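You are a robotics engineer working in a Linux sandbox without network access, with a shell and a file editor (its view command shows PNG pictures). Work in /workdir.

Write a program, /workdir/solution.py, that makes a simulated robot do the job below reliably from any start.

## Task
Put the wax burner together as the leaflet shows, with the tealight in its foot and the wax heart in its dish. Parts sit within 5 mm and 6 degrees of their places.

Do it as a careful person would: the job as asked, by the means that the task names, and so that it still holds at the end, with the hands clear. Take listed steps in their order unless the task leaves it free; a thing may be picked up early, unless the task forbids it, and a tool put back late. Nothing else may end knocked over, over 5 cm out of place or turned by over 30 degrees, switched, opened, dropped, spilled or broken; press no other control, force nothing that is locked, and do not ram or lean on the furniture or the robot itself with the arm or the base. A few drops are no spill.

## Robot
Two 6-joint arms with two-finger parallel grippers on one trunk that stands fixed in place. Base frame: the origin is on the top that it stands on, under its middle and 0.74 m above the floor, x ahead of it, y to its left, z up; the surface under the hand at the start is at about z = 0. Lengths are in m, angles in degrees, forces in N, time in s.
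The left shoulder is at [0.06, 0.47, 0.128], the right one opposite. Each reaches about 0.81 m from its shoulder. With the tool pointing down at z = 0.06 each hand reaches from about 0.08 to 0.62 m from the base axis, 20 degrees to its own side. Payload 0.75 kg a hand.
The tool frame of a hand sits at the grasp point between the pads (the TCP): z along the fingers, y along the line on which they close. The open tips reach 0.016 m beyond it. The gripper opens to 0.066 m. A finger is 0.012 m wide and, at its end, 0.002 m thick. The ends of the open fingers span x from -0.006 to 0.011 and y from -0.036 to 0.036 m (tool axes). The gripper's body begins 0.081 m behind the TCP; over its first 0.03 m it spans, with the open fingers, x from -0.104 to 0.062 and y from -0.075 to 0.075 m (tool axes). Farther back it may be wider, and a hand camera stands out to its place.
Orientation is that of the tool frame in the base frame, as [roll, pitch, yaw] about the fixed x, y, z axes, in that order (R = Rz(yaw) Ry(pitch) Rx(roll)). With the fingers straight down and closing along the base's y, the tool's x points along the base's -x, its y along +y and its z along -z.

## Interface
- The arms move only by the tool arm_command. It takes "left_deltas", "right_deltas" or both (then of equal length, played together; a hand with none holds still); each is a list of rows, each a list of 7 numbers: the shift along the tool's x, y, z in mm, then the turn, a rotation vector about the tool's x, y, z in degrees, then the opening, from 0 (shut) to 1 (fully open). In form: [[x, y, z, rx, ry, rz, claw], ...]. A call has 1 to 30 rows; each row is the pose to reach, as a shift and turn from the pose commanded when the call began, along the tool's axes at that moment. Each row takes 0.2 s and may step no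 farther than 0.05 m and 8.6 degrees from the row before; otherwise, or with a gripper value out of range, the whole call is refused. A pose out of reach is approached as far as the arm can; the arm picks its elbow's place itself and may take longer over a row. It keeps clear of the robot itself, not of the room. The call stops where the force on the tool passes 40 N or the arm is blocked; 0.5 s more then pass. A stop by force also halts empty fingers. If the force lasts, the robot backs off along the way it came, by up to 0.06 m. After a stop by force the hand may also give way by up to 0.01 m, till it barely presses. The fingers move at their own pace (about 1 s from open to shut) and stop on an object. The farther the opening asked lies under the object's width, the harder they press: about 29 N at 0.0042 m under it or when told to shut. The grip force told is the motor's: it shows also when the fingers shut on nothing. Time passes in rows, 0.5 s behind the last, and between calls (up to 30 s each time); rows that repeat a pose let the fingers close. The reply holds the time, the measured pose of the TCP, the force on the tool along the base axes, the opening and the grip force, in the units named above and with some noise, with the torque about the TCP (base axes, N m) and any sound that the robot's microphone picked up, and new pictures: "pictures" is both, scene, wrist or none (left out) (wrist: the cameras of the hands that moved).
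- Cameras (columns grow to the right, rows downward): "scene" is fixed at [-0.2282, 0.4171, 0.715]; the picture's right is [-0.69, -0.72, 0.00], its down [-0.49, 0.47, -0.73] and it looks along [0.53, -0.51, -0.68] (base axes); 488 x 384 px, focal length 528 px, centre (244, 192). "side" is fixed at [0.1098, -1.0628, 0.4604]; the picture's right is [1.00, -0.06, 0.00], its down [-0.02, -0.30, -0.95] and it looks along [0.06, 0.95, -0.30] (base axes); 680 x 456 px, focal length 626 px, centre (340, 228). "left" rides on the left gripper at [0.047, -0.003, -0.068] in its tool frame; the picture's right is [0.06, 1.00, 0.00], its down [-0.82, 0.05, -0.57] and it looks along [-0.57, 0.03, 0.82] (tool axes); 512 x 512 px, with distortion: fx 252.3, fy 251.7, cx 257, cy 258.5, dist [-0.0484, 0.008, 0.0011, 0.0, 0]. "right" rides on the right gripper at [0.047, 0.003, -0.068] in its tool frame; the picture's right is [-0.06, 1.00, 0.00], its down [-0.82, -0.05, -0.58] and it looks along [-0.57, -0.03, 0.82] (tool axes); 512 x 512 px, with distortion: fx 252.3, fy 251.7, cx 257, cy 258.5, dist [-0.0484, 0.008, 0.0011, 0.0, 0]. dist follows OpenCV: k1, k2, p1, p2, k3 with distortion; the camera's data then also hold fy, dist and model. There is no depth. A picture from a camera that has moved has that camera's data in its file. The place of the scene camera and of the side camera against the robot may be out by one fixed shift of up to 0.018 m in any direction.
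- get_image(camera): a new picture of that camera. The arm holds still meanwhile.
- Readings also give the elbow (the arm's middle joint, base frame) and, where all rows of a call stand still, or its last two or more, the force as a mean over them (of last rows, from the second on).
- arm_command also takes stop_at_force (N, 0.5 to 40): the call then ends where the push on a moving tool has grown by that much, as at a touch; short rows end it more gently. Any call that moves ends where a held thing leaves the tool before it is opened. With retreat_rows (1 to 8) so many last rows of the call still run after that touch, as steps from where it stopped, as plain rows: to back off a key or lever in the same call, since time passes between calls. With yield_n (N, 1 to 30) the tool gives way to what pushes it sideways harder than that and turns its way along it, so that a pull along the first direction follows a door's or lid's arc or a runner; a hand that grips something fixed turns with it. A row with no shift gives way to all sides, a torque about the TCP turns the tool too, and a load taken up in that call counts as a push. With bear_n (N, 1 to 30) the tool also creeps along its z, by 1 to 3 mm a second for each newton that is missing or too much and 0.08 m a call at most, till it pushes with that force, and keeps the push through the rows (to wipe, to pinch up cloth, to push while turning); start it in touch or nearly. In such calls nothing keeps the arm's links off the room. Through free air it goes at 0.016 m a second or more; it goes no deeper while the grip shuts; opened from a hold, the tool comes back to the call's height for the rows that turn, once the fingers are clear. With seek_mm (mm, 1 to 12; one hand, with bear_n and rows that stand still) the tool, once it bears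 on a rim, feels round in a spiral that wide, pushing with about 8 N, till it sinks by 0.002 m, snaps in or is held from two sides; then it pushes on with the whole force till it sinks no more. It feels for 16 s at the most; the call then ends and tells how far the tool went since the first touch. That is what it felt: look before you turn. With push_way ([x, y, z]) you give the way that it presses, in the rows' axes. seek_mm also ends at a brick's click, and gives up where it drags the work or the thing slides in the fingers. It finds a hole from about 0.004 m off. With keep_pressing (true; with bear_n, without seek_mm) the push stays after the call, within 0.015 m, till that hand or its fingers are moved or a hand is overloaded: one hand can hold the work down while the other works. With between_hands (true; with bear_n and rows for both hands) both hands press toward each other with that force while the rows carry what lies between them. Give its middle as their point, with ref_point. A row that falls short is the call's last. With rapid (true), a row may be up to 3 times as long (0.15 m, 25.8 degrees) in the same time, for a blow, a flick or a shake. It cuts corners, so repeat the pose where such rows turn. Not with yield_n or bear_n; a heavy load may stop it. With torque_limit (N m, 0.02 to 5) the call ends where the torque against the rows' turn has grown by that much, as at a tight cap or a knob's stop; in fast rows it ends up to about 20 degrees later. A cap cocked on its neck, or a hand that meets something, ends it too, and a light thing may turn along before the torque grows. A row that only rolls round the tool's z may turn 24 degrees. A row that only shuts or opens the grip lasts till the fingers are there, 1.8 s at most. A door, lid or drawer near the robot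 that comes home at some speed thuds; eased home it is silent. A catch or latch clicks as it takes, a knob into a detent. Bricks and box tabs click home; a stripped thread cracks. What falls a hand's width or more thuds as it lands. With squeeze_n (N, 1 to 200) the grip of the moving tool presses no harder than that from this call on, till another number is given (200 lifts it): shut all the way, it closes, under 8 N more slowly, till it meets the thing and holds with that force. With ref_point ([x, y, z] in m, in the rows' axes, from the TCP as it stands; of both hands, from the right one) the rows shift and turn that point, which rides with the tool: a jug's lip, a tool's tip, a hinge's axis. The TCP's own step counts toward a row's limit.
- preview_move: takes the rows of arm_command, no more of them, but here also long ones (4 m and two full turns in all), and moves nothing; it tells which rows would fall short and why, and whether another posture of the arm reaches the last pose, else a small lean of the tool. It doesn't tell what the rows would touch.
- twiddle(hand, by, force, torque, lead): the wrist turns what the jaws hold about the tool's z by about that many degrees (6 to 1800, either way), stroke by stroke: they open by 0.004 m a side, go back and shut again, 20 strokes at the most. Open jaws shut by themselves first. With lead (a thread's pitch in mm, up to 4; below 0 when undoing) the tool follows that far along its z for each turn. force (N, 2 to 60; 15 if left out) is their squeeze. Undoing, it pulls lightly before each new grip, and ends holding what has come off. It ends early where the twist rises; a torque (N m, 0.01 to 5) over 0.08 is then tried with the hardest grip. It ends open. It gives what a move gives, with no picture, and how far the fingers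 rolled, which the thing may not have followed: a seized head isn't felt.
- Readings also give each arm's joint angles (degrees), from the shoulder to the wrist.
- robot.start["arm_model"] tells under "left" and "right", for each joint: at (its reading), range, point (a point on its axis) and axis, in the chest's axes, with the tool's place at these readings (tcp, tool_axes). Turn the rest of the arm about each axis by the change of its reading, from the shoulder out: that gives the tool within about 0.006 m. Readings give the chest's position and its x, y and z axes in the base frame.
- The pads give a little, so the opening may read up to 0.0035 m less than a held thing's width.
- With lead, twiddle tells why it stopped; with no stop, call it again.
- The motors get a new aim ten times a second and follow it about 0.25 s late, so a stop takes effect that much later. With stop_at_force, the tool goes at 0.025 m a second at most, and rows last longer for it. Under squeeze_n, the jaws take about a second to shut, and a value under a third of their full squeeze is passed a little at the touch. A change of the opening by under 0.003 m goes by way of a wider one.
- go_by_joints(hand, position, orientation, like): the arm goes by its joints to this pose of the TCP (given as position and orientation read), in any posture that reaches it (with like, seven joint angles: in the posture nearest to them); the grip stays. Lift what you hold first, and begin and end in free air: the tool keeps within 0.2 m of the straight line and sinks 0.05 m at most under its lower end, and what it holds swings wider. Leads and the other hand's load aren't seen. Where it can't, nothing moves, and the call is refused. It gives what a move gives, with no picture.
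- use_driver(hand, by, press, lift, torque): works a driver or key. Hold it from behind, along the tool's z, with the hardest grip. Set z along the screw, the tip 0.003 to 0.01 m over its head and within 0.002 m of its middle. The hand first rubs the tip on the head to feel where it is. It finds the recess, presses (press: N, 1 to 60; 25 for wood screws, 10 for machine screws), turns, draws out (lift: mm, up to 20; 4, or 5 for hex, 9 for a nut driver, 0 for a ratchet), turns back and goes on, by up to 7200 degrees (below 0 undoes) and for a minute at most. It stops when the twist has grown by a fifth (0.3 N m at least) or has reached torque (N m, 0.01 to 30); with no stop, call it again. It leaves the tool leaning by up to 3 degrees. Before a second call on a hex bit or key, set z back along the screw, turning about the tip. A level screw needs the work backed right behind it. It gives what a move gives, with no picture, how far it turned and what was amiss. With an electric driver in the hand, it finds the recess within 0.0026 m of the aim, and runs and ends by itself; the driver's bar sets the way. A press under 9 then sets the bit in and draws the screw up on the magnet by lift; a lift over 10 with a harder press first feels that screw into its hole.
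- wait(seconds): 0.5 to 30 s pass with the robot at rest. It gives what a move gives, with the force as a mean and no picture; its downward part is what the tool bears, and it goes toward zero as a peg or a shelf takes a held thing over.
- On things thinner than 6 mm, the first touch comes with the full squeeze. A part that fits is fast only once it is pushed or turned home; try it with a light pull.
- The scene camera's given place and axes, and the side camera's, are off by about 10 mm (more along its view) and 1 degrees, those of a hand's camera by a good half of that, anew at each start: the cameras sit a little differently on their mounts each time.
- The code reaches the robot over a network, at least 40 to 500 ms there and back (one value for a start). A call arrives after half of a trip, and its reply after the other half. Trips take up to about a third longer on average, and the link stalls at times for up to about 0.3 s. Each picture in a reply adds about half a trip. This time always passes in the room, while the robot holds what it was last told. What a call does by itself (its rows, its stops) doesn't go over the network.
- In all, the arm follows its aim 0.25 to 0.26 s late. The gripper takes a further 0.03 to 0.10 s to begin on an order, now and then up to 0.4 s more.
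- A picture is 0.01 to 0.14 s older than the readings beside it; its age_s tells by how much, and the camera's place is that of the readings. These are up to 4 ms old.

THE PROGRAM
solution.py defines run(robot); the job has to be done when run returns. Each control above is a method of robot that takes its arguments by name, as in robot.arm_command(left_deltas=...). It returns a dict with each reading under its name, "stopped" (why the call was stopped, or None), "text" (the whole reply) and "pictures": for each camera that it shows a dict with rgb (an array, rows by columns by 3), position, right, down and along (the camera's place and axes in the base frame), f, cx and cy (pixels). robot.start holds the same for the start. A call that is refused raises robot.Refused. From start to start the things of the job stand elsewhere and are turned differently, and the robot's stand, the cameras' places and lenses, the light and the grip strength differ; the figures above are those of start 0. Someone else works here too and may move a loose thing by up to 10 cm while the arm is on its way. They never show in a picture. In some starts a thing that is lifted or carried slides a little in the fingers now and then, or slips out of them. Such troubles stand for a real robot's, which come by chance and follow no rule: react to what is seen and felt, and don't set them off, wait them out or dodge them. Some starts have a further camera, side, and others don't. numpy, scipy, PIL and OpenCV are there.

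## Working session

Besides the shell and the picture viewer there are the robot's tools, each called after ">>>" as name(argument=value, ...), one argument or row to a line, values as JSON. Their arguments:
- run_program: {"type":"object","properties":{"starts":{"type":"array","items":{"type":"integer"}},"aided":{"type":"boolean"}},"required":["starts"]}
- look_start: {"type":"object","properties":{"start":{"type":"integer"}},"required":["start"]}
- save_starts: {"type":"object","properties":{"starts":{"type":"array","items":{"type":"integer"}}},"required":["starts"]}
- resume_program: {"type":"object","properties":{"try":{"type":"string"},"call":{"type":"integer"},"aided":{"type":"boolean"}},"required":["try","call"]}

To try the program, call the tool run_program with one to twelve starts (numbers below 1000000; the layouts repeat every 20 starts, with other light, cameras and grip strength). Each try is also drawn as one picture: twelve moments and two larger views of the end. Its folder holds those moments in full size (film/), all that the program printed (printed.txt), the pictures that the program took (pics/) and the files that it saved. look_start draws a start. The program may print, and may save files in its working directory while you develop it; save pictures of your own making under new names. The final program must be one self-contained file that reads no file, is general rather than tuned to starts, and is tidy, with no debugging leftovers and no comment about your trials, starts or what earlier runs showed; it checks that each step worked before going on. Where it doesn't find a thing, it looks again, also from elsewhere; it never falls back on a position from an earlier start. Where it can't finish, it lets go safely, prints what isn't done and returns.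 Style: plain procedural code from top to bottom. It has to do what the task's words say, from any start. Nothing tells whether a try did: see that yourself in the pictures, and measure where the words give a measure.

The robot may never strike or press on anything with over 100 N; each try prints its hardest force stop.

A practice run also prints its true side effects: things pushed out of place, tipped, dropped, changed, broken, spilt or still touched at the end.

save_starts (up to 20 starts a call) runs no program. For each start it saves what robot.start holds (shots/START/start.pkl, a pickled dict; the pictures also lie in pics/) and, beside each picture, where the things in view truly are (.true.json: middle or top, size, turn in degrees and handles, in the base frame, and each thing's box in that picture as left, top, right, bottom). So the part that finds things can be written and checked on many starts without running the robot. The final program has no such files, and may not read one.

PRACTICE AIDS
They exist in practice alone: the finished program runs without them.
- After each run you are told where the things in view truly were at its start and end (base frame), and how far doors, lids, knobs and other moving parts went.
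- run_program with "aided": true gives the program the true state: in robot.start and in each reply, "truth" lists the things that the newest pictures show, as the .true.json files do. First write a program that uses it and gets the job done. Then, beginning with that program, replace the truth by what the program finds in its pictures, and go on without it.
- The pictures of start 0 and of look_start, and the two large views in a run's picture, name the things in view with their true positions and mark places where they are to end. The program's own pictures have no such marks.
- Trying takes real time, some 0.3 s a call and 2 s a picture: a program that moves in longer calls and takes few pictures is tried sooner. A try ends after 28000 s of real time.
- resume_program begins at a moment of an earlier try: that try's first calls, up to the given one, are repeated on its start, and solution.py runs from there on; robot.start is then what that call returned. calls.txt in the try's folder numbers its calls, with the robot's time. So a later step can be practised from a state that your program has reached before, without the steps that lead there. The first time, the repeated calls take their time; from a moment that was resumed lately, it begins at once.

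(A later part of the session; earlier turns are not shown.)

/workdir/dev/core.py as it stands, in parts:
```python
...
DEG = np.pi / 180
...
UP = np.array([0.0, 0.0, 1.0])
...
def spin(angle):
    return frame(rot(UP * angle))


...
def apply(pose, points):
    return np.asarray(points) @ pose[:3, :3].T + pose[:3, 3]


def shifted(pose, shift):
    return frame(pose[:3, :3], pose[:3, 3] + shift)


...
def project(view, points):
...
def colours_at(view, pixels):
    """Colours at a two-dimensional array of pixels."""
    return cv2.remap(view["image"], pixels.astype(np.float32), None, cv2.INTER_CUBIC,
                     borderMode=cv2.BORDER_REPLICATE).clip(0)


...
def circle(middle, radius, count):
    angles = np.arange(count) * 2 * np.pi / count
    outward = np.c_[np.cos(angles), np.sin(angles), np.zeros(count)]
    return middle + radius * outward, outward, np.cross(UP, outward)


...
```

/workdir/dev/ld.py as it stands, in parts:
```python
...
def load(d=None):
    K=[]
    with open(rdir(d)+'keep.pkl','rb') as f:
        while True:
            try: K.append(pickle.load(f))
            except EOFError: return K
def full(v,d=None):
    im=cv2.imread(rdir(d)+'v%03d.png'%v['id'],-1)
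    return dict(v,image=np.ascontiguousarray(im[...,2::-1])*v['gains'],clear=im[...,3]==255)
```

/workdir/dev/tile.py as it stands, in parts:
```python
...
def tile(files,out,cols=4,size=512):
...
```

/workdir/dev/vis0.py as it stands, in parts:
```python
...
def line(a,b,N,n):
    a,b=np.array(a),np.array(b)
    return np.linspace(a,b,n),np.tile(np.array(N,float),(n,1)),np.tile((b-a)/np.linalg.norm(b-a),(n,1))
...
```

```bash
cd /workdir && cat src/20_vision.py
```

```text
# ---------------------------------------------------------------- pictures

def project(view, points):
    fx, fy, cx, cy, k1, k2, p1, p2 = view["lens"]
    local = apply(inv(view["camera"]), points)
    depth = np.maximum(local[..., 2], 1e-4)
    x, y = np.clip(local[..., 0] / depth, -3, 3), np.clip(local[..., 1] / depth, -3, 3)
    square = x * x + y * y
    radial = 1 + k1 * square + k2 * square ** 2
    return np.stack([fx * (x * radial + 2 * p1 * x * y + p2 * (square + 2 * x * x)) + cx,
                     fy * (y * radial + 2 * p2 * x * y + p1 * (square + 2 * y * y)) + cy], -1)


def colours_at(view, pixels):
    """Colours at a two-dimensional array of pixels."""
    return cv2.remap(view["image"], pixels.astype(np.float32), None, cv2.INTER_CUBIC,
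                     borderMode=cv2.BORDER_REPLICATE).clip(0)


def in_sight(view, pixels):
    rows, columns = view["clear"].shape
    index = np.clip(np.round(pixels).astype(int), 0, [columns - 1, rows - 1])
    return view["clear"][index[..., 1], index[..., 0]]


def tone(colours):
    """Brightness, and the logarithms of red and of blue over green."""
    logs = np.log(colours + 4)
    return colours.mean(-1), logs[..., 0] - logs[..., 1], logs[..., 2] - logs[..., 1]


def is_foot(light, red, blue):
    return (light > 60) & ((red > 0.08) | (light > 230)) & (red < 0.42) & (np.abs(blue) < 0.14)


def is_mat(light, red, blue):
    return (light > 35) & (np.abs(red) < 0.15) & (blue > -0.09) & (blue < 0.2)


def is_board_rim(light, red, blue):
    return (light > 70) & (red > -0.02) & (red < 0.25) & (blue < -0.09) & (blue > -0.45)


def is_wood(light, red, blue):
    return (light > 20) & (red > 0.15) & (blue < -0.1) & (blue > -0.6) & (red + blue > -0.12)


def is_brass(light, red, blue):
    return (light > 20) & (red > -0.02) & (blue < -0.33) & (red + blue < -0.2)


def is_dish(light, red, blue):
    return (light > 20) & (red < -0.16) & (blue < -0.12)


def is_heart(light, red, blue):
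    return (light > 25) & (red > 0.3) & (blue > 0.11)


def is_tealight(light, red, blue):
    return (light > 100) & (red > -0.04) & (red < 0.12) & (blue > -0.17) & (blue < 0.05)


def find_edges(view, pixels, normals, reach, rule):
    """Along each normal, the strongest edge whose inner and outer tones pass the rule."""
    steps = np.arange(-reach - 2.5, reach + 2.51, 0.5)
    lines = pixels[:, None] + normals[:, None] * steps[:, None]
    across = (normals[:, ::-1] * [1, -1])[:, None]
    colours = sum(colours_at(view, lines + side * across) for side in (-0.8, 0, 0.8)) / 3
    slope = length(colours[:, 6:-2] - colours[:, 2:-6])
    before, here, after, steps = slope[:, :-2], slope[:, 1:-1], slope[:, 2:], steps[5:-5]
    peaks = (here >= before) & (here > after) & (here > 8) & rule(tone(colours[:, 1:-9]), tone(colours[:, 9:-1]))
    score = peaks * here * (1 - 0.5 * (steps / reach) ** 2)
    best = np.arange(len(pixels)), score.argmax(1)
    bend = np.maximum(2 * here[best] - before[best] - after[best], 1e-6)
    hits = pixels + normals * (steps[best[1]] + 0.25 * (after[best] - before[best]) / bend)[:, None]
    return hits, (score[best] > 0) & in_sight(view, hits)


def match_outline(view, outline, pose, reach):
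    """Pairs outline points with edges: the points, their edges, their normals and the number in sight."""
    pairs, tried = [(np.zeros((0, 3)), np.zeros((0, 2)), np.zeros((0, 2)))], 0
    for points, outward, along, rule in outline(apply(inv(pose), view["camera"][:3, 3])):
        pixels, out, ahead = (project(view, apply(pose, points + 1e-4 * d)) for d in (0, outward, along))
        normals = unit((ahead - pixels)[:, ::-1] * [1, -1])
        normals *= np.sign((normals * (out - pixels)).sum(1))[:, None]
        seen = in_sight(view, pixels)
        if seen.any():
            hits, found = find_edges(view, pixels[seen], normals[seen], reach, rule)
            pairs.append((points[seen][found], hits[found], normals[seen][found]))
            tried += seen.sum()
    return [np.vstack(column) for column in zip(*pairs)] + [tried]


def fit_pose(outline, guess, doubt, views, reaches=(8, 5, 3, 2)):
    """Fits an outline to the edges in the views, starting from a guess with that covariance.

    Gives the pose, its covariance, and for each view the number and share of matched points.
    """
    pose, prior = guess, np.linalg.inv(doubt)
    for reach in reaches:
        matches = [match_outline(view, outline, pose, reach) for view in views]
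        for scale in np.array([1, 0.6, 0.4, 0.25, 0.2]) * reach:
            weight, pull, counts = prior.copy(), prior @ step_between(pose, guess), []
            for view, (points, hits, normals, _) in zip(views, matches):
                placed = apply(pose, points)
                pixels = project(view, placed)
                misses = ((hits - pixels) * normals).sum(1)
                slope = np.stack([((project(view, placed + 1e-5 * axis) - pixels) * normals).sum(1) / 1e-5
                                  for axis in np.eye(3)], 1)
                slope = np.c_[slope, np.cross(placed - pose[:3, 3], slope)]
                trust = 1 / (1 + (misses / scale) ** 2) / max(0.6, scale) ** 2
                weight += slope.T @ (slope * trust[:, None])
                pull += slope.T @ (misses * trust)
                counts.append((np.abs(misses) < 1).sum())
            pose = nudged(pose, np.linalg.solve(weight, pull))
    counts = np.array(counts)
    return pose, np.linalg.inv(weight), counts, counts / np.maximum([m[3] for m in matches], 1)


def top_view(view, height, low, high, cell):
    """The picture laid on a level plane: its points, their colours, and which are in sight."""
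    x, y = np.meshgrid(np.arange(low[0], high[0], cell), np.arange(low[1], high[1], cell), indexing="ij")
    points = np.stack([x, y, np.full_like(x, height)], -1)
    pixels = project(view, points)
    return points, colours_at(view, pixels), in_sight(view, pixels)


# ---------------------------------------------------------------- outlines
# An outline gives, for the eye's place in the thing's frame, a list of edges:
# points, outward directions, directions along the edge, and a rule for the tones.

def circle(middle, radius, count):
    angles = np.arange(count) * 2 * np.pi / count
    outward = np.c_[np.cos(angles), np.sin(angles), np.zeros(count)]
    return middle + radius * outward, outward, np.cross(UP, outward)


def arc(middle, radius, count, eye, low, high):
    """That part of a circle whose outward direction faces the eye by between low and high."""
    points, outward, along = circle(middle, radius, count)
    facing = (unit(eye - points) * outward).sum(1)
    chosen = (facing > low) & (facing < high)
    return points[chosen], outward[chosen], along[chosen]


def segment(start, end, outward, count):
    points = np.linspace(start, end, count + 2)[1:-1]
    return points, np.tile(outward, (count, 1)), np.tile(unit(points[1] - points[0]), (count, 1))


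def kit_outline(eye):
    top = UP * FOOT_TOP
    edges = [(*arc(top, FOOT_RADIUS - 0.0002, 120, eye, -1, -0.02),
              lambda inner, outer: is_foot(*inner) & is_mat(*outer) & (inner[0] > outer[0])),
             (*arc(top, FOOT_RADIUS, 120, eye, 0.15, 1),
              lambda inner, outer: is_foot(*inner) & is_foot(*outer) & (inner[0] > outer[0]))]
    for hole in HOLES:
        edges.append((*arc(top + hole, 0.0062, 20, eye, -0.1, 1),
                      lambda inner, outer: is_foot(*outer) & (inner[0] < 0.8 * outer[0]) & (inner[2] > -0.2)))
    for holder in HOLDERS:
        edges.append((*circle(holder + UP * HOLDER_TOP, HOLDER_RADIUS, 16),
                      lambda inner, outer: (inner[0] > 1.1 * outer[0]) & (inner[2] > -0.2) & is_mat(*outer)))
    for outward in np.array([[1, 0, 0], [-1, 0, 0], [0, 1, 0], [0, -1, 0]]):
        half = np.cross(UP, outward) * np.r_[MAT_HALF - 0.012, 0]
        count = int(length(half) / 0.004)
        middle = outward * np.r_[MAT_HALF, 0] + UP * MAT_TOP
        edges.append((*segment(middle - half, middle + half, outward, count),
                      lambda inner, outer: is_mat(*inner) & is_board_rim(*outer)))
        middle = outward * np.r_[BOARD_HALF, 0] + UP * BOARD_TOP
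        if (middle - eye) @ outward > 0:
            edges.append((*segment(middle - half, middle + half, outward, count),
                          lambda inner, outer: is_board_rim(*inner) & (outer[1] < inner[1] - 0.06)))
    return edges


def finger_corners(side, opening):
    """A finger's silhouette, from its back over its end to its inner face, in the tool frame."""
    corners = np.array([[13.81, 13.21, -10], [8.65, 1.61, 16], [8.65, 0, 16], [-1.29, 0, 16], [-14.37, 3.66, -20]])
    return (corners / 1000 + [0, opening / 2, 0]) * [1, side, 1]


def finger_edges(opening):
    edges = []
    for side in (1, -1):
        back, end, near, far, inside = finger_corners(side, opening)
        for edge in (segment(back, end, UP, 16), segment(near, far, [0, -side, 0], 6),
                     segment(far, inside, [0, -side, 0], 16)):
            edges.append((*edge, lambda inner, outer: (inner[0] < 90) & (outer[0] > inner[0] + 20)))
    return edges


# ---------------------------------------------------------------- where the hands are

def clear_of_fingers(hand, shape):
    """Mask of the picture without its border and the hand's own fingers."""
    own = {"camera": arms[hand]["mount"], "lens": arms[hand]["lens"]}
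    hidden = np.ones(shape, np.uint8)
    hidden[1:-1, 1:-1] = 0
    for side in (1, -1):
        back, end, near, far, inside = finger_corners(side, opening_of(hand))
        root = end + 1.7 * (back - end)
        border = project(own, [root + [0, side * 0.1, 0], root, end, near, far, inside, far + 2.2 * (inside - far)])
        border = np.vstack([border, [border[-1, 0], 2 * shape[0]], [border[0, 0], 2 * shape[0]]])
        cv2.fillPoly(hidden, [np.round(border).astype(np.int32)], 1)
    return cv2.dilate(hidden, np.ones((7, 7), np.uint8)) == 0


def look(hand):
    """A new view from the hand's camera, placed in the kit frame."""
    arm = arms[hand]
    image = world["robot"].get_image(camera=hand)["pictures"][hand]["rgb"] * arm["gains"]
    world["calls"] = world.get("calls", 0) + 1  #DBG
    view = {"image": image, "lens": arm["lens"], "camera": tool_pose(hand) @ arm["mount"],
            "clear": clear_of_fingers(hand, image.shape[:2])}
    view["id"] = world["calls"]  #DBG
    cv2.imwrite("v%03d.png" % view["id"], np.dstack([(image / arm["gains"])[..., ::-1].round(), 254 + view["clear"]]).astype(np.uint8))  #DBG
    view.update(hand=hand, gains=arm["gains"].copy())  #DBG
    if arm["located"]:
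        correct_arm(hand, view, (6, 3, 2))
    keep("view", (view, arm))  #DBG
    return view


def correct_arm(hand, view, reaches):
    """Updates the arm's errors from where the view shows the kit (a Kalman filter)."""
    arm = arms[hand]
    arm["doubt"][12:, 12:] += spread(0.0002, 0.05)
    tool = tool_pose(hand)
    effect = np.array([step_between(np.eye(4), tool @ inv(true_pose(arm, arm["joints"], arm["errors"] + change)))
                       for change in 1e-5 * np.eye(18)]).T / 1e-5
    before = effect @ arm["doubt"] @ effect.T
    kit, after, counts, shares = fit_pose(kit_outline, np.eye(4), before, [view], reaches)
    if counts[0] < 30 or shares[0] < 0.2:
        note("  kit NOT SEEN", hand, counts, shares)  #DBG
        return 0.0
    gain = arm["doubt"] @ effect.T @ np.linalg.inv(before)
    arm["errors"] += gain @ step_between(np.eye(4), kit)
    arm["doubt"] -= gain @ (before - after) @ gain.T
    arm["errors"] += gain @ step_between(np.eye(4), tool_pose(hand) @ inv(tool) @ kit)
    view["camera"] = tool_pose(hand) @ arm["mount"]
    note("  kit", hand, counts, shares, "tool moved", show(step_between(tool, tool_pose(hand))))  #DBG
    return shares[0]


def find_mount(hand):
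    """Finds where the camera sits on the hand from how it sees the open fingers."""
    arm = arms[hand]
    view = look(hand)
    view.update(camera=arm["mount"], clear=np.ones_like(view["clear"]))
    edges = finger_edges(opening_of(hand))
    points, outward = (np.vstack([edge[k] for edge in edges]) for k in (0, 1))
    shifts = np.mgrid[-20:21:1.5, -20:21:1.5, -36:46:3].reshape(3, -1).T / 1000 @ arm["mount"][:3, :3].T
    inner, outer = (np.log(colours_at(view, project(view, points + side * outward + shifts[:, None])).mean(-1) + 10)
                    for side in (-0.0015, 0.0015))
    guess = frame(origin=shifts[np.clip(outer - inner, -0.7, 0.7).sum(1).argmax()])
    fingers, _, _, shares = fit_pose(lambda eye: edges, guess, spread(0.01, 0.4), [view])
    note("mount", hand, show(guess), show(inv(fingers)), shares)  #DBG
    if shares[0] > 0.6:
        arm["mount"] = inv(fingers) @ arm["mount"]
    return shares[0] > 0.6


def spot_kit(view):
    """Rough pose of the kit in a view placed in the robot's frame, or None."""
    cell = 0.004
    points, colours, seen = top_view(view, FOOT_TOP, (-0.02, -0.42), (0.58, 0.42), cell)
    _, red, blue = tone(colours)
    tints = np.dstack([(tint - np.median(tint[seen])) * seen for tint in (red, blue)])
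    radius = length(np.mgrid[-19:20, -19:20].T) * cell
    pattern = np.dstack([0.2 * (radius < FOOT_RADIUS), -0.35 * (radius < 0.02)])
    score = cv2.matchTemplate(tints.astype(np.float32), pattern.astype(np.float32), cv2.TM_CCOEFF_NORMED)
    row, column = np.unravel_index(score.argmax(), score.shape)
    middle = points[row + 19, column + 19] * [1, 1, 0]
    note("spot kit", score.max().item(), middle * 1000)  #DBG
    if score.max() < 0.55:
        return None
    # The holes are the darkest spots of the foot; the board's front edge faces the robot.
    poses = [shifted(spin(angle), middle) for angle in np.radians(np.arange(-60, 60, 2))]
    spots = np.vstack([np.outer(np.linspace(0.85, 1.15, 7), hole) for hole in HOLES]) + UP * FOOT_TOP
    light = colours_at(view, project(view, np.array([apply(pose, spots) for pose in poses])))
    return poses[light.mean((1, 2)).argmin()]


def balance_colours(hand, view):
    """Sets the camera's colour gains so that the mat around the foot is grey."""
    pixels = project(view, np.array([circle(UP * MAT_TOP, radius, 60)[0] for radius in (0.095, 0.105, 0.115)]))
    colours = colours_at(view, pixels)[in_sight(view, pixels)] + 4
    gains = (np.median(colours[:, 1:2] / colours, axis=0) * [1, 1, 1.02]).astype(np.float32)
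    arms[hand]["gains"] = arms[hand]["gains"] * gains
    view["image"] = view["image"] * gains
    note("gains", hand, arms[hand]["gains"])  #DBG


def locate_kit(hand):
    """Looks for the kit from above, from several places if need be, and ties the arm to it."""
    arm = arms[hand]
    side = np.sign(arm["shoulder"][1])
    for x, y in ((0.25, 0.12), (0.3, 0.06), (0.2, 0.04), (0.34, 0.2), (0.18, 0.2)):
        move(hand, pointing(-side * 20 * DEG, 0, [x, side * y, 0.25]))
        view = look(hand)
        kit = spot_kit(view)
        if kit is None:
            continue
        forget_errors(hand, inv(kit))
        view["camera"] = tool_pose(hand) @ arm["mount"]
        balance_colours(hand, view)
        if correct_arm(hand, view, (14, 14, 10, 8, 5, 3, 2)) > 0.45:
            arm["located"] = True
            return True
        forget_errors(hand, np.eye(4))
        arm["gains"] = np.ones(3, np.float32)
    return False


def park(hand):
    """Takes the hand up and to its own side."""
    arm = arms[hand]
    side = np.sign(arm["shoulder"][1])
    tool = tool_pose(hand)
    move(hand, shifted(tool, UP * max(0.0, 0.19 - tool[2, 3])),
         arm["base"] @ pointing(-side * 20 * DEG, 0, [0.26, side * 0.38, 0.24]))
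```

```bash
cd /workdir && cat dev/exp4.py dev/exp5.py dev/ld.py dev/truth.py dev/build.py dev/tile.py dev/crop.py dev/plot.py; ls runs/005_start2 | head -80
```

```text
def run(robot):
    world.update(robot=robot,reply=robot.start)
    T={t['name']:t for t in robot.start['truth']}
    F=np.array(T['wooden ring']['centre'])-[0.05,0.185,0.027]
    keep('truth',(T,F))
    for h in HANDS: set_up_arm(h)
    for h in HANDS: park(h); find_mount(h)
    def head(h,p): d=p-shoulder_of(h); return np.arctan2(d[1],d[0])
    for h in HANDS:
        note(h,'located',locate_kit(h),F)
        for yaw,tilt,z in((0,20,.14),(40,5,.17),(-40,25,.15)):
            move(h,pointing(head(h,np.zeros(3))+yaw*DEG,tilt*DEG,[0,0,z])); look(h)
        if h=='left': park(h)
    for n in('green wax dish','white tealight','large pink wax heart'):
        c=np.array(T[n]['centre'])-F
        for yaw,tilt,d in((0,0,.09),(0,-15,.05),(-50,0,.05),(50,5,.05),(0,30,.06),(10,40,.08)):
            P=pointing(head(h,c)+yaw*DEG,tilt*DEG,c); P=shifted(P,-P[:3,2]*d)
            move(h,P); keep('part',(n,look(h)))
        move(h,shifted(P,UP*.06))
    P=pointing(head(h,np.zeros(3)),15*DEG,[0,-.02,0.10]); move(h,P)
    for d in([0,0,-.02],[0,0,0],[.001,0,0],[0,.001,0],[0,0,-.004],[-.001,-.001,0],[0,0,.002],[0,0,-.008]):
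        P=shifted(P,d); move(h,P,speed=0.03); keep('part',('foot',look(h)))
    set_opening(h,0)
    P=pointing(head(h,np.zeros(3)),0,[0,-.08,0.035]); move(h,shifted(P,UP*.04)); move(h,P); move(h,shifted(P,[0,.025,0]),touching=True,speed=.03); look(h); move(h,P);move(h,shifted(P,UP*.1))
def run(robot):
    world.update(robot=robot,reply=robot.start)
    for h in HANDS: set_up_arm(h)
    park('right'); h='left'; arm=arms[h]
    move(h,pointing(-62*DEG,20*DEG,[0.27,0.03,0.15])); C=arm['command'].copy()
    def seq(name,ds,n=1,**k):
        D=[]
        for d in ds:
            if d is None: world['reply']=robot.wait(seconds=1)
            else: send(h,[shifted(C,d)]*n,**k)
            D.append(np.r_[step_between(arm['command'],read_pose(h)),world['reply']['clock']])
        keep(name,np.array(D))
    z=np.zeros(3); lat=np.array([.88,.47,0])
    seq('hold',[z]*20); seq('wait',[None]*10)
    seq('lat',[lat*.0005*i for i in range(1,21)]); C=arm['command'].copy()
    seq('lat6',[lat*.0005*i for i in range(1,21)],6); C=arm['command'].copy()
    seq('down',[-UP*.001*i for i in range(1,31)]); C=arm['command'].copy()
    seq('downF',[-UP*.001*i for i in range(1,21)],stop_at_force=30); C=arm['command'].copy()
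    seq('hold',[z]*20,6)
import pickle,cv2,numpy as np,glob,sys,os
np.set_printoptions(suppress=True,linewidth=220,precision=2)
def rdir(d=None):
    if d is None: return sorted(glob.glob('/workdir/runs/*/'))[-1]
    return d if os.path.isdir(str(d)) and '/' in d else sorted(glob.glob(f'/workdir/runs/*{d}/' if '_' in str(d) else f'/workdir/runs/*_start{d}/'))[-1]
def load(d=None):
    K=[]
    with open(rdir(d)+'keep.pkl','rb') as f:
        while True:
            try: K.append(pickle.load(f))
            except EOFError: return K
def full(v,d=None):
    im=cv2.imread(rdir(d)+'v%03d.png'%v['id'],-1)
    return dict(v,image=np.ascontiguousarray(im[...,2::-1])*v['gains'],clear=im[...,3]==255)
import json,glob
def truth(i):
    seen={}
    for f in glob.glob(f'/workdir/shots/{i}/pics/*.true.json'):
        for t in json.load(open(f))['things']:
            seen[(t['name'],tuple(t['centre']))]=t
    return [seen[k] for k in sorted(seen)]
if __name__=='__main__':
    for i in range(20):
        print('---',i)
        for t in truth(i): print('  ',t['name'],t['centre'],t['size'],t['yaw'],t['tilt'] or '', [k for k in t if k not in('name','centre','size','yaw','tilt','foot_top_z','box')] or '')
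import sys,glob
final='--final' in sys.argv
exp=[a for a in sys.argv[1:] if a.endswith('.py')]
s=''.join(open(f).read() for f in sorted(glob.glob('/workdir/src/*.py')))
open('/workdir/dev/core.py','w').write(s)
if final: s=''.join(l for l in s.splitlines(True) if not l.rstrip().endswith('#DBG'))
for e in exp: s+='\n\n'+open(e).read()
open('/workdir/solution.py','w').write(s.rstrip()+'\n')
compile(s,'solution.py','exec')
import sys,cv2,numpy as np,os
def tile(files,out,cols=4,size=512):
    ims=[]
    for f in files:
        im=cv2.imread(f) if isinstance(f,str) else f
        s=size/max(im.shape[:2]); im=cv2.resize(im,None,fx=s,fy=s,interpolation=cv2.INTER_AREA if s<1 else cv2.INTER_CUBIC)
        c=np.zeros((size,size,3),np.uint8); c[:im.shape[0],:im.shape[1]]=im[:size,:size]
        if isinstance(f,str): cv2.putText(c,os.path.basename(f)[:-4],(5,size-8),0,0.5,(0,255,255),1)
        ims.append(c)
    while len(ims)%cols: ims.append(np.zeros_like(ims[0]))
    cv2.imwrite(out,np.vstack([np.hstack(ims[i:i+cols]) for i in range(0,len(ims),cols)]))
if __name__=='__main__':
    tile(sys.argv[3:],'/workdir/tmp/t.png',int(sys.argv[1]),int(sys.argv[2]))
import sys,cv2,numpy as np
from tile import tile
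ims=[]
for a in sys.argv[3:]:
    f,x,y,r=a.split(':'); x,y,r=int(x),int(y),int(r)
    im=cv2.copyMakeBorder(cv2.imread(f),r,r,r,r,0)
    ims.append(im[y:y+2*r,x:x+2*r])
tile(ims,'/workdir/tmp/t.png',int(sys.argv[1]),int(sys.argv[2]))
import cv2,numpy as np
from tile import tile
def scat(sets,xr,yr,grid=0.25,title='',S=400):
    im=np.full((S,S,3),255,np.uint8); f=lambda x,y:(int((x-xr[0])/(xr[1]-xr[0])*S),int(S-(y-yr[0])/(yr[1]-yr[0])*S))
    for g in np.arange(-200,200)*grid:
        c=(0,0,0) if abs(g)<1e-9 else (220,220,220); cv2.line(im,f(g,yr[0]),f(g,yr[1]),c); cv2.line(im,f(xr[0],g),f(xr[1],g),c)
    for (x,y),c in zip(sets,[(255,0,0),(0,0,255),(0,160,0),(200,0,200),(0,150,200),(100,100,0)]*9):
        for a,b in zip(x,y): cv2.circle(im,f(a,b),2 if len(x)<200 else 1,c,-1)
    cv2.putText(im,title,(5,15),0,.5,(0,0,0)); return im
calls.txt
film
film.png
keep.pkl
log.txt
pics
printed.txt
solution.py
v002.png
v005.png
v007.png
v009.png
v011.png
v013.png
v017.png
v019.png
v021.png
v024.png
v026.png
v028.png
v030.png
v032.png
v034.png
v036.png
v040.png
v042.png
v044.png
v046.png
v048.png
v050.png
v053.png
v055.png
v057.png
v059.png
v061.png
v063.png
v068.png
v070.png
v072.png
v074.png
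v076.png
v078.png
v080.png
v082.png
v087.png
```

View /workdir/start0/pics/000_scene.png

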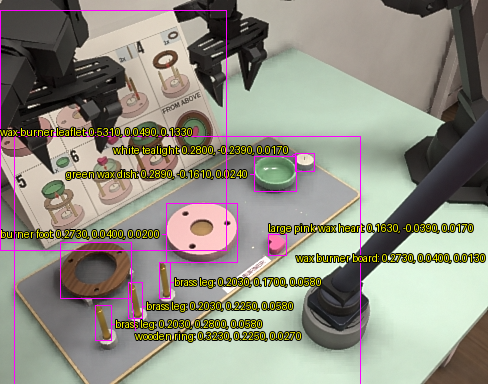

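View /workdir/start0/pics/000_right.png

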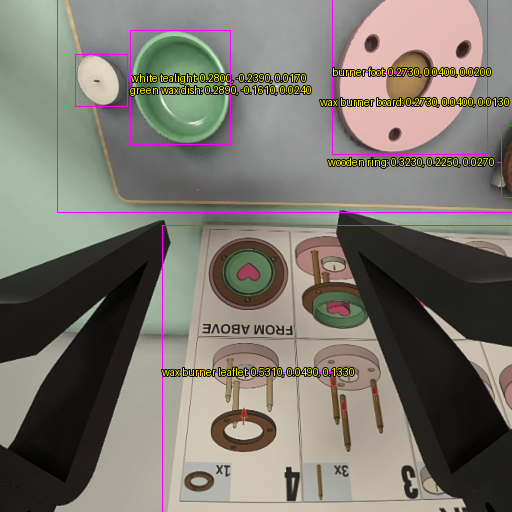

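```bash
cd /workdir/runs/005_start2 && python3 ../../dev/tile.py 4 400 v026.png v028.png v030.png v032.png v034.png v036.png v040.png v042.png v044.png v046.png v048.png v050.png v053.png v055.png v057.png v059.png v061.png v063.png v068.png v082.png; grep -v move log.txt | tail -42
```

```text
[2] mount left (-13.6 9.3 15.8 | -0.0 0.0 0.0) (13.9 -10.2 -17.5 | -0.2 -0.2 -0.0) [0.99]
[5] mount right (-6.1 2.1 6.8 | -0.0 0.0 0.0) (6.4 -0.7 -8.7 | -0.1 -0.1 0.7) [1.]
[7] spot kit 0.92 [220.  72.   0.]
[7] gains left [1.03 1.   0.97]
[7] left located True [0.22 0.09 0.  ]
[17] spot kit 0.94 [228.  68.   0.]
[17] gains right [1.05 1.   0.99]
[17] right located True [0.22 0.09 0.  ]
[83]   grip right 0.0 -> 0.0 24.9
[87]   kit NOT SEEN right [7] [0.15]
```

View /workdir/tmp/t.png

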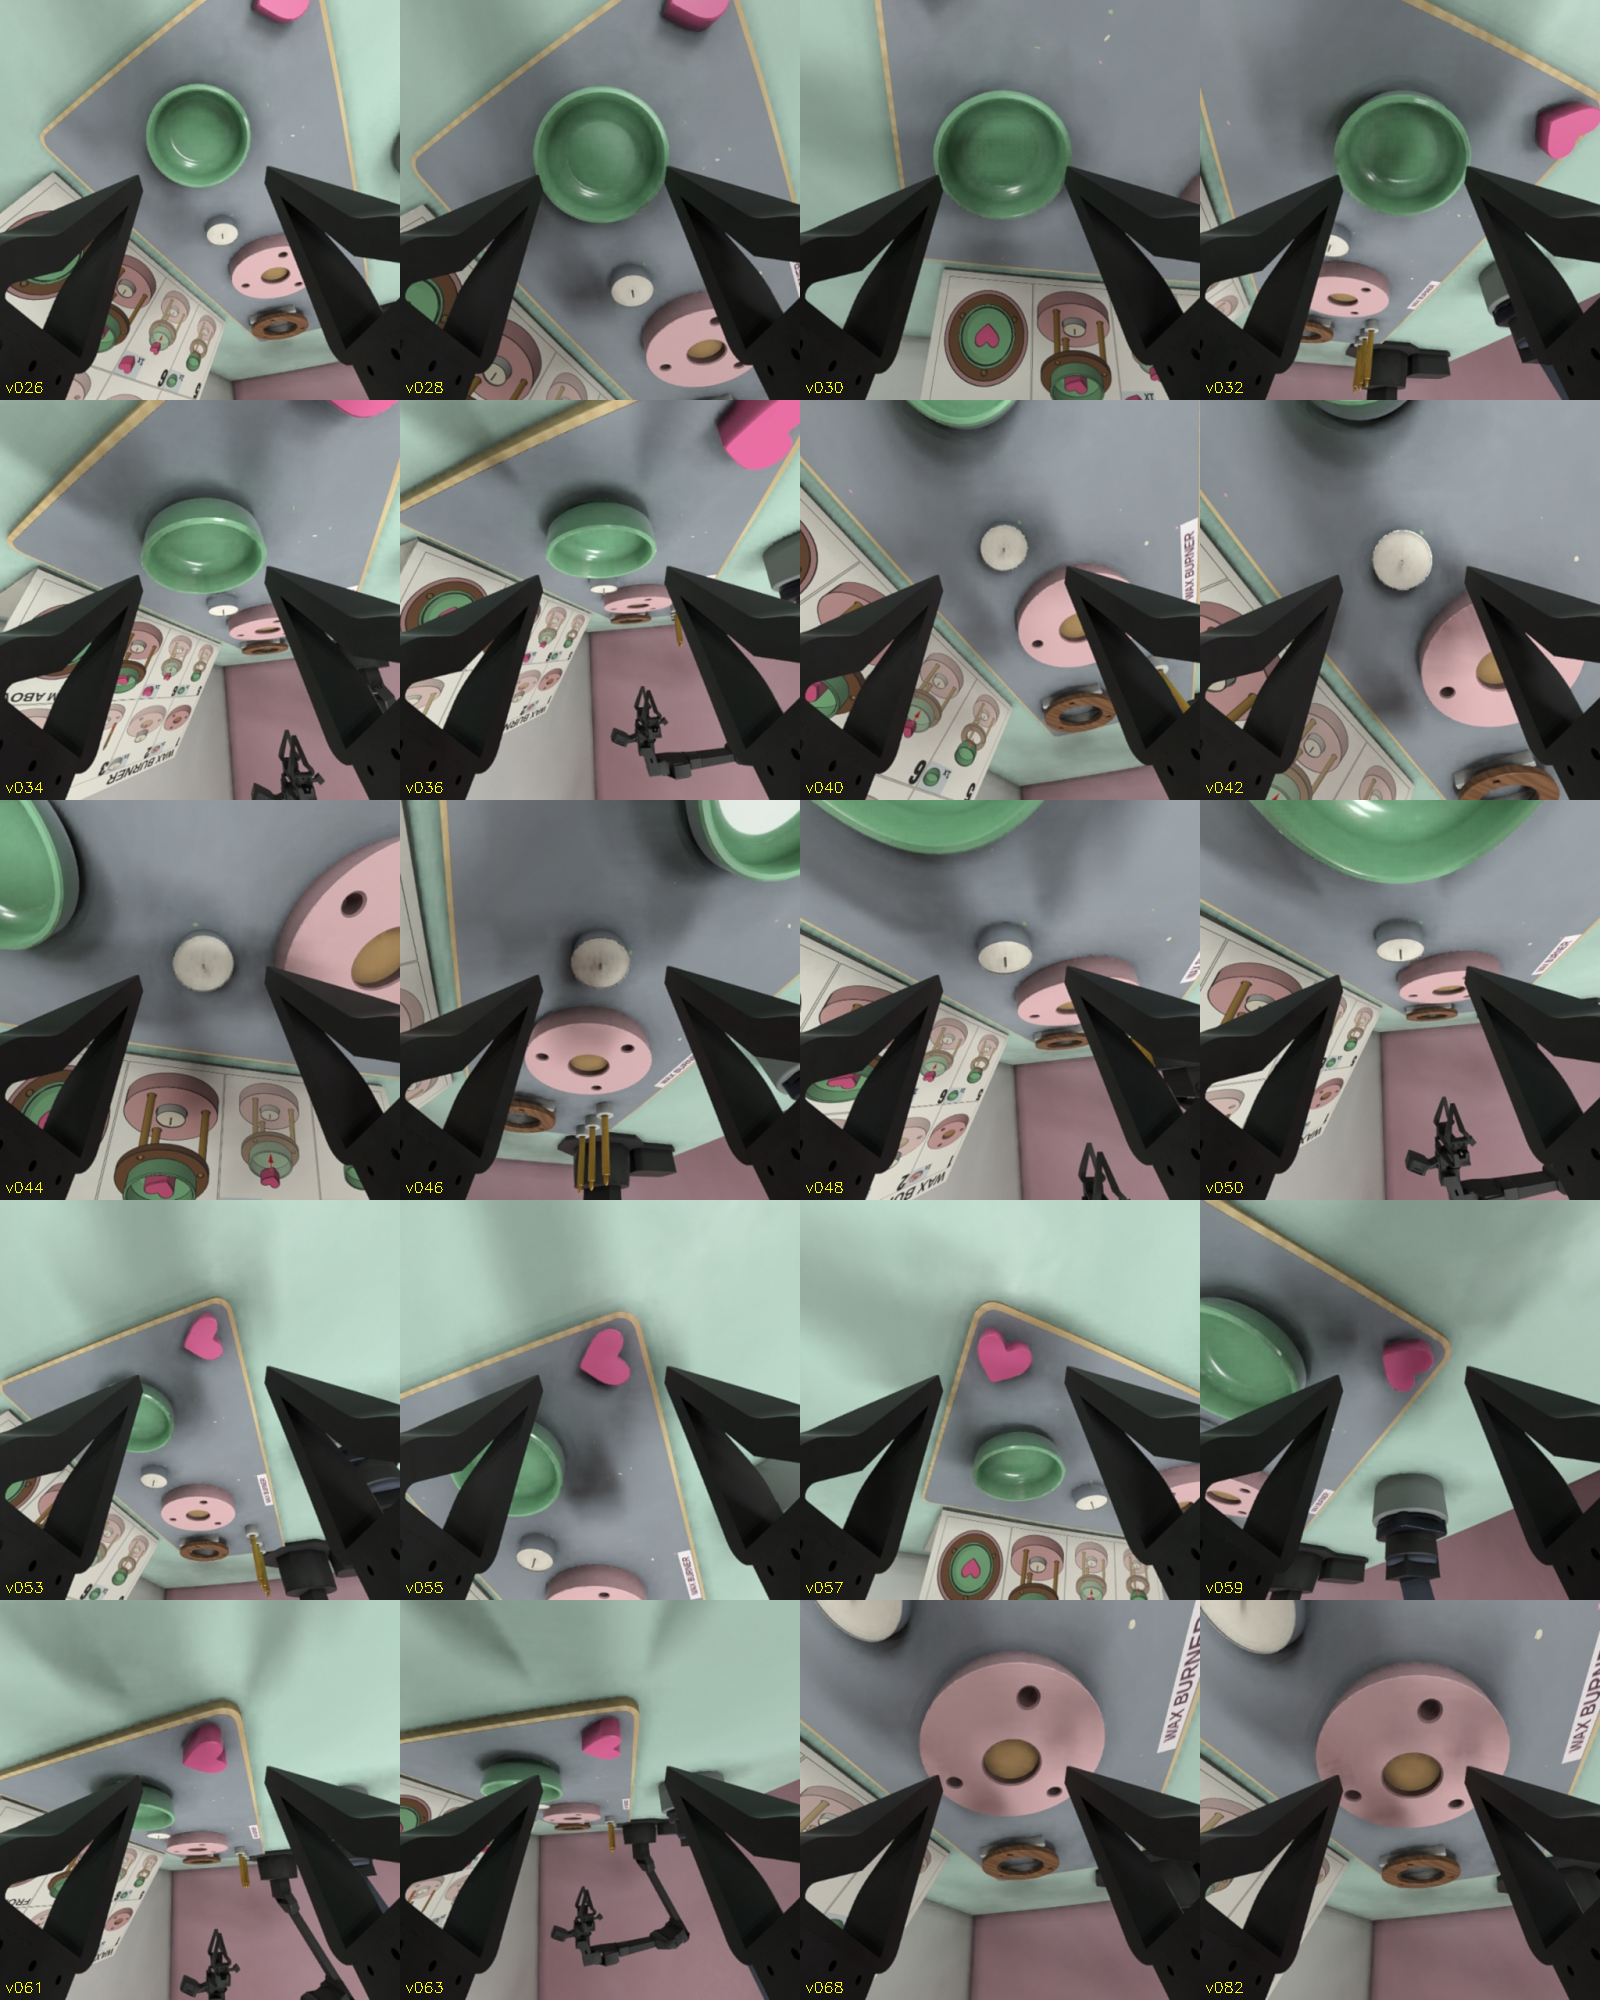

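```bash
cd /workdir/dev && export OMP_NUM_THREADS=1 && cat > m1.py <<'E'
from ld import *; from core import *; from tile import tile
K=load('005_start2'); T,F=[k[2] for k in K if k[1]=='truth'][0]
V={}
for k in K:
    if k[1]=='part': V.setdefault(k[2][0],[]).append(full(k[2][1],'005_start2'))
for n in T: print(n,(np.array(T[n]['centre'])-F)*1000,T[n]['size'],T[n]['yaw'])
def draw(v,curves,c,r,S=500):
    p=project(v,c); k=S/2/r
    M=np.array([[k,0,S/2-k*p[0]],[0,k,S/2-k*p[1]]])
    im=cv2.warpAffine(v['image'][...,::-1].clip(0,255).astype(np.uint8),M,(S,S),flags=cv2.INTER_CUBIC)
    for cu in curves:
        for q in project(v,cu)@M[:,:2].T+M[:,2]: cv2.circle(im,(int(q[0]*16),int(q[1]*16)),14,(0,255,255),-1,cv2.LINE_AA,4)
    return im
if __name__=='__main__':
    c=np.array(T['green wax dish']['centre'])-F; c[2]=0
    ims=[draw(v,[circle(c+UP*z,r,50)[0] for r,z in((.042,.038),(.042,.019),(.033,.009))],c+UP*.025,100) for v in V['green wax dish']]
    c=np.array(T['white tealight']['centre'])-F; c[2]=0
    ims+=[draw(v,[circle(c+UP*z,r,30)[0] for r,z in((.019,.025),(.019,.009))],c+UP*.017,50) for v in V['white tealight']]
    tile(ims,'../tmp/t.png',4,500)
E
python3 m1.py
```

```text
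white tealight [  29. -107.   17.] [0.038, 0.038, 0.016] -51.0
brass leg [-70. 240.  58.] [0.01, 0.01, 0.096] -90.0
wooden ring [ 50. 185.  27.] [0.112, 0.112, 0.008] -60.0
green wax dish [  -7. -221.   24.] [0.084, 0.084, 0.029] 118.0
large pink wax heart [ -99. -274.   17.] [0.035, 0.03, 0.016] 86.0
wax burner leaflet [246. -57. 133.] [0.42, 0.193, 0.265] -90.0
burner foot [-0. -0. 20.] [0.124, 0.124, 0.022] -90.0
wax burner board [-0. -0. 13.] [0.6, 0.26, 0.026] -90.0
```

View /workdir/tmp/t.png

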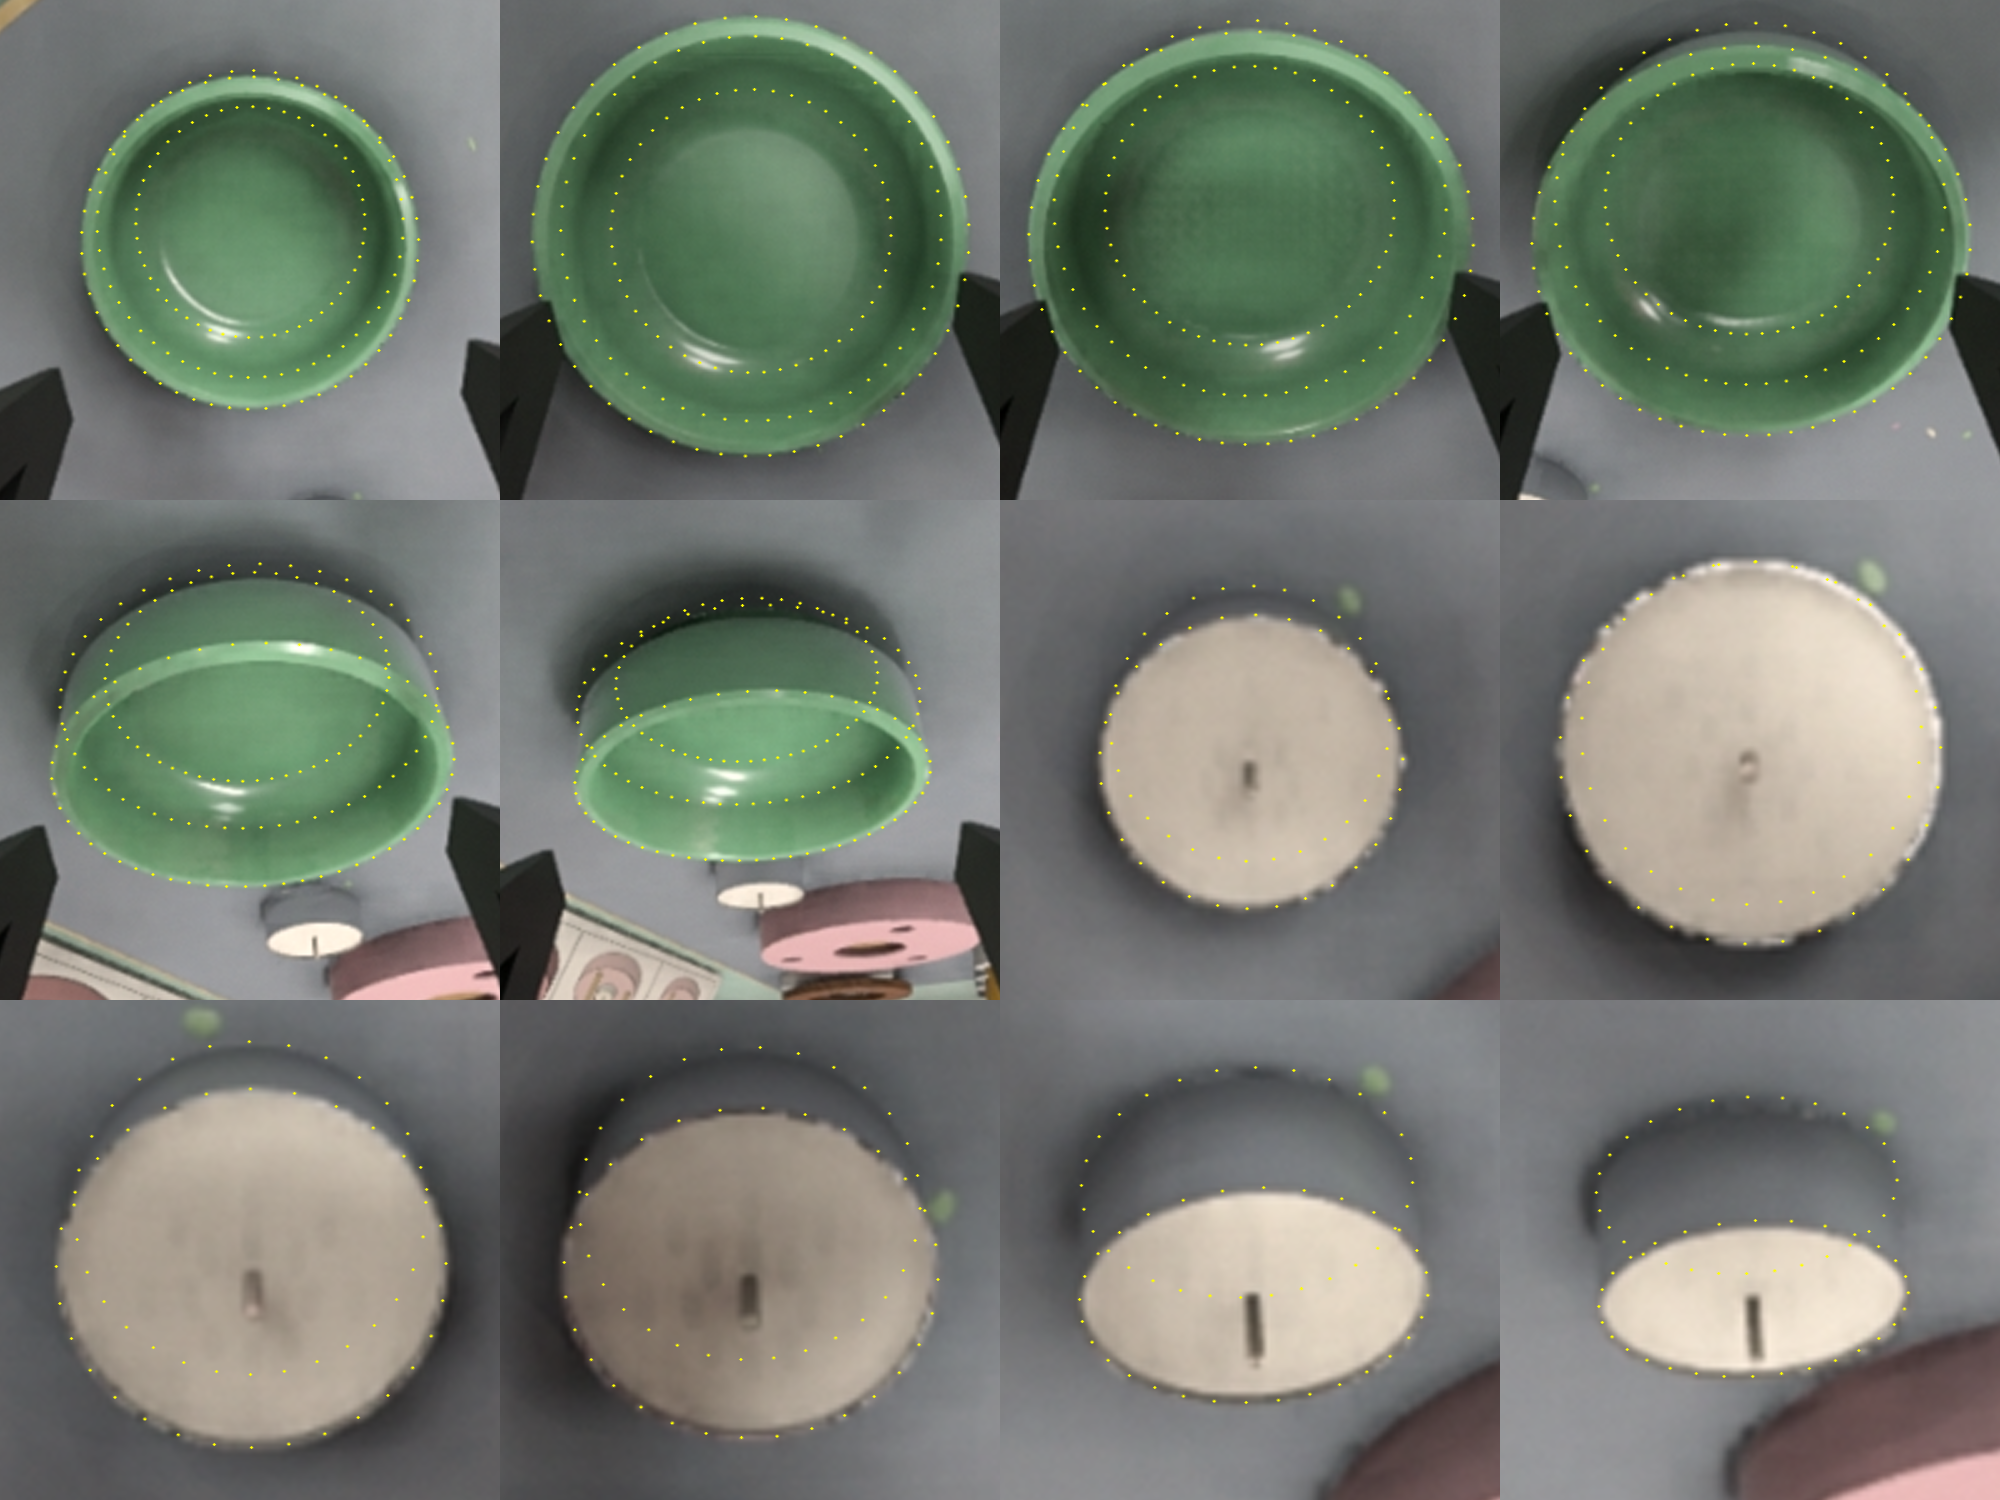

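```bash
cd /workdir/dev && export OMP_NUM_THREADS=1 && cat > m2.py <<'E'
from m1 import *
c=np.array(T['large pink wax heart']['centre'])-F
ims=[]
for v in V['large pink wax heart'][:4]:
    P=shifted(spin(86*DEG),c)
    g=np.mgrid[-250:250,-250:250].transpose(1,2,0)*1e-4
    pts=apply(P,np.dstack([g[...,1],-g[...,0],np.full((500,500),.008)]))
    im=np.ascontiguousarray(colours_at(v,project(v,pts))[...,::-1].clip(0,255).astype(np.uint8))
    for k in range(0,500,50): cv2.line(im,(k,0),(k,499),(0,255,255) if k==250 else (0,0,0)); cv2.line(im,(0,k),(499,k),(0,255,255) if k==250 else (0,0,0))
    ims.append(im)
for v in (V['foot'][0],V['white tealight'][3],V['green wax dish'][1]):
    ims.append(draw(v,[circle(UP*z,r,30)[0] for r,z in((.021,.031),(.020,.023))],UP*.027,50 if v is V['foot'][0] else 35))
v=V['large pink wax heart'][5]; c=np.array(T['green wax dish']['centre'])-F; c[2]=0
ims.append(draw(v,[circle(c+UP*z,r,50)[0] for r,z in((.042,.038),(.040,.019),(.033,.009))],c+UP*.025,70))
tile(ims,'../tmp/t.png',4,500)
E
python3 m2.py >/dev/null; ls ../runs/002_start0/pics | head -40; ls ../shots/*/pics/*side.png | head -20
```

```text
000_left.json
000_left.png
000_right.json
000_right.png
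000_scene.json
000_scene.png
000_side.json
000_side.png
003_left.json
003_left.png
006_left.json
006_left.png
008_left.json
008_left.png
010_left.json
010_left.png
014_left.json
014_left.png
016_left.json
016_left.png
018_left.json
018_left.png
020_left.json
020_left.png
024_right.json
024_right.png
027_right.json
027_right.png
029_right.json
029_right.png
030_side.json
030_side.png
031_scene.json
031_scene.png
../shots/0/pics/000_side.png
../shots/1/pics/000_side.png
../shots/10/pics/000_side.png
../shots/11/pics/000_side.png
../shots/12/pics/000_side.png
../shots/13/pics/000_side.png
../shots/14/pics/000_side.png
../shots/15/pics/000_side.png
../shots/16/pics/000_side.png
../shots/17/pics/000_side.png
../shots/18/pics/000_side.png
../shots/19/pics/000_side.png
../shots/2/pics/000_side.png
../shots/3/pics/000_side.png
../shots/4/pics/000_side.png
../shots/5/pics/000_side.png
../shots/6/pics/000_side.png
../shots/7/pics/000_side.png
../shots/8/pics/000_side.png
../shots/9/pics/000_side.png
```

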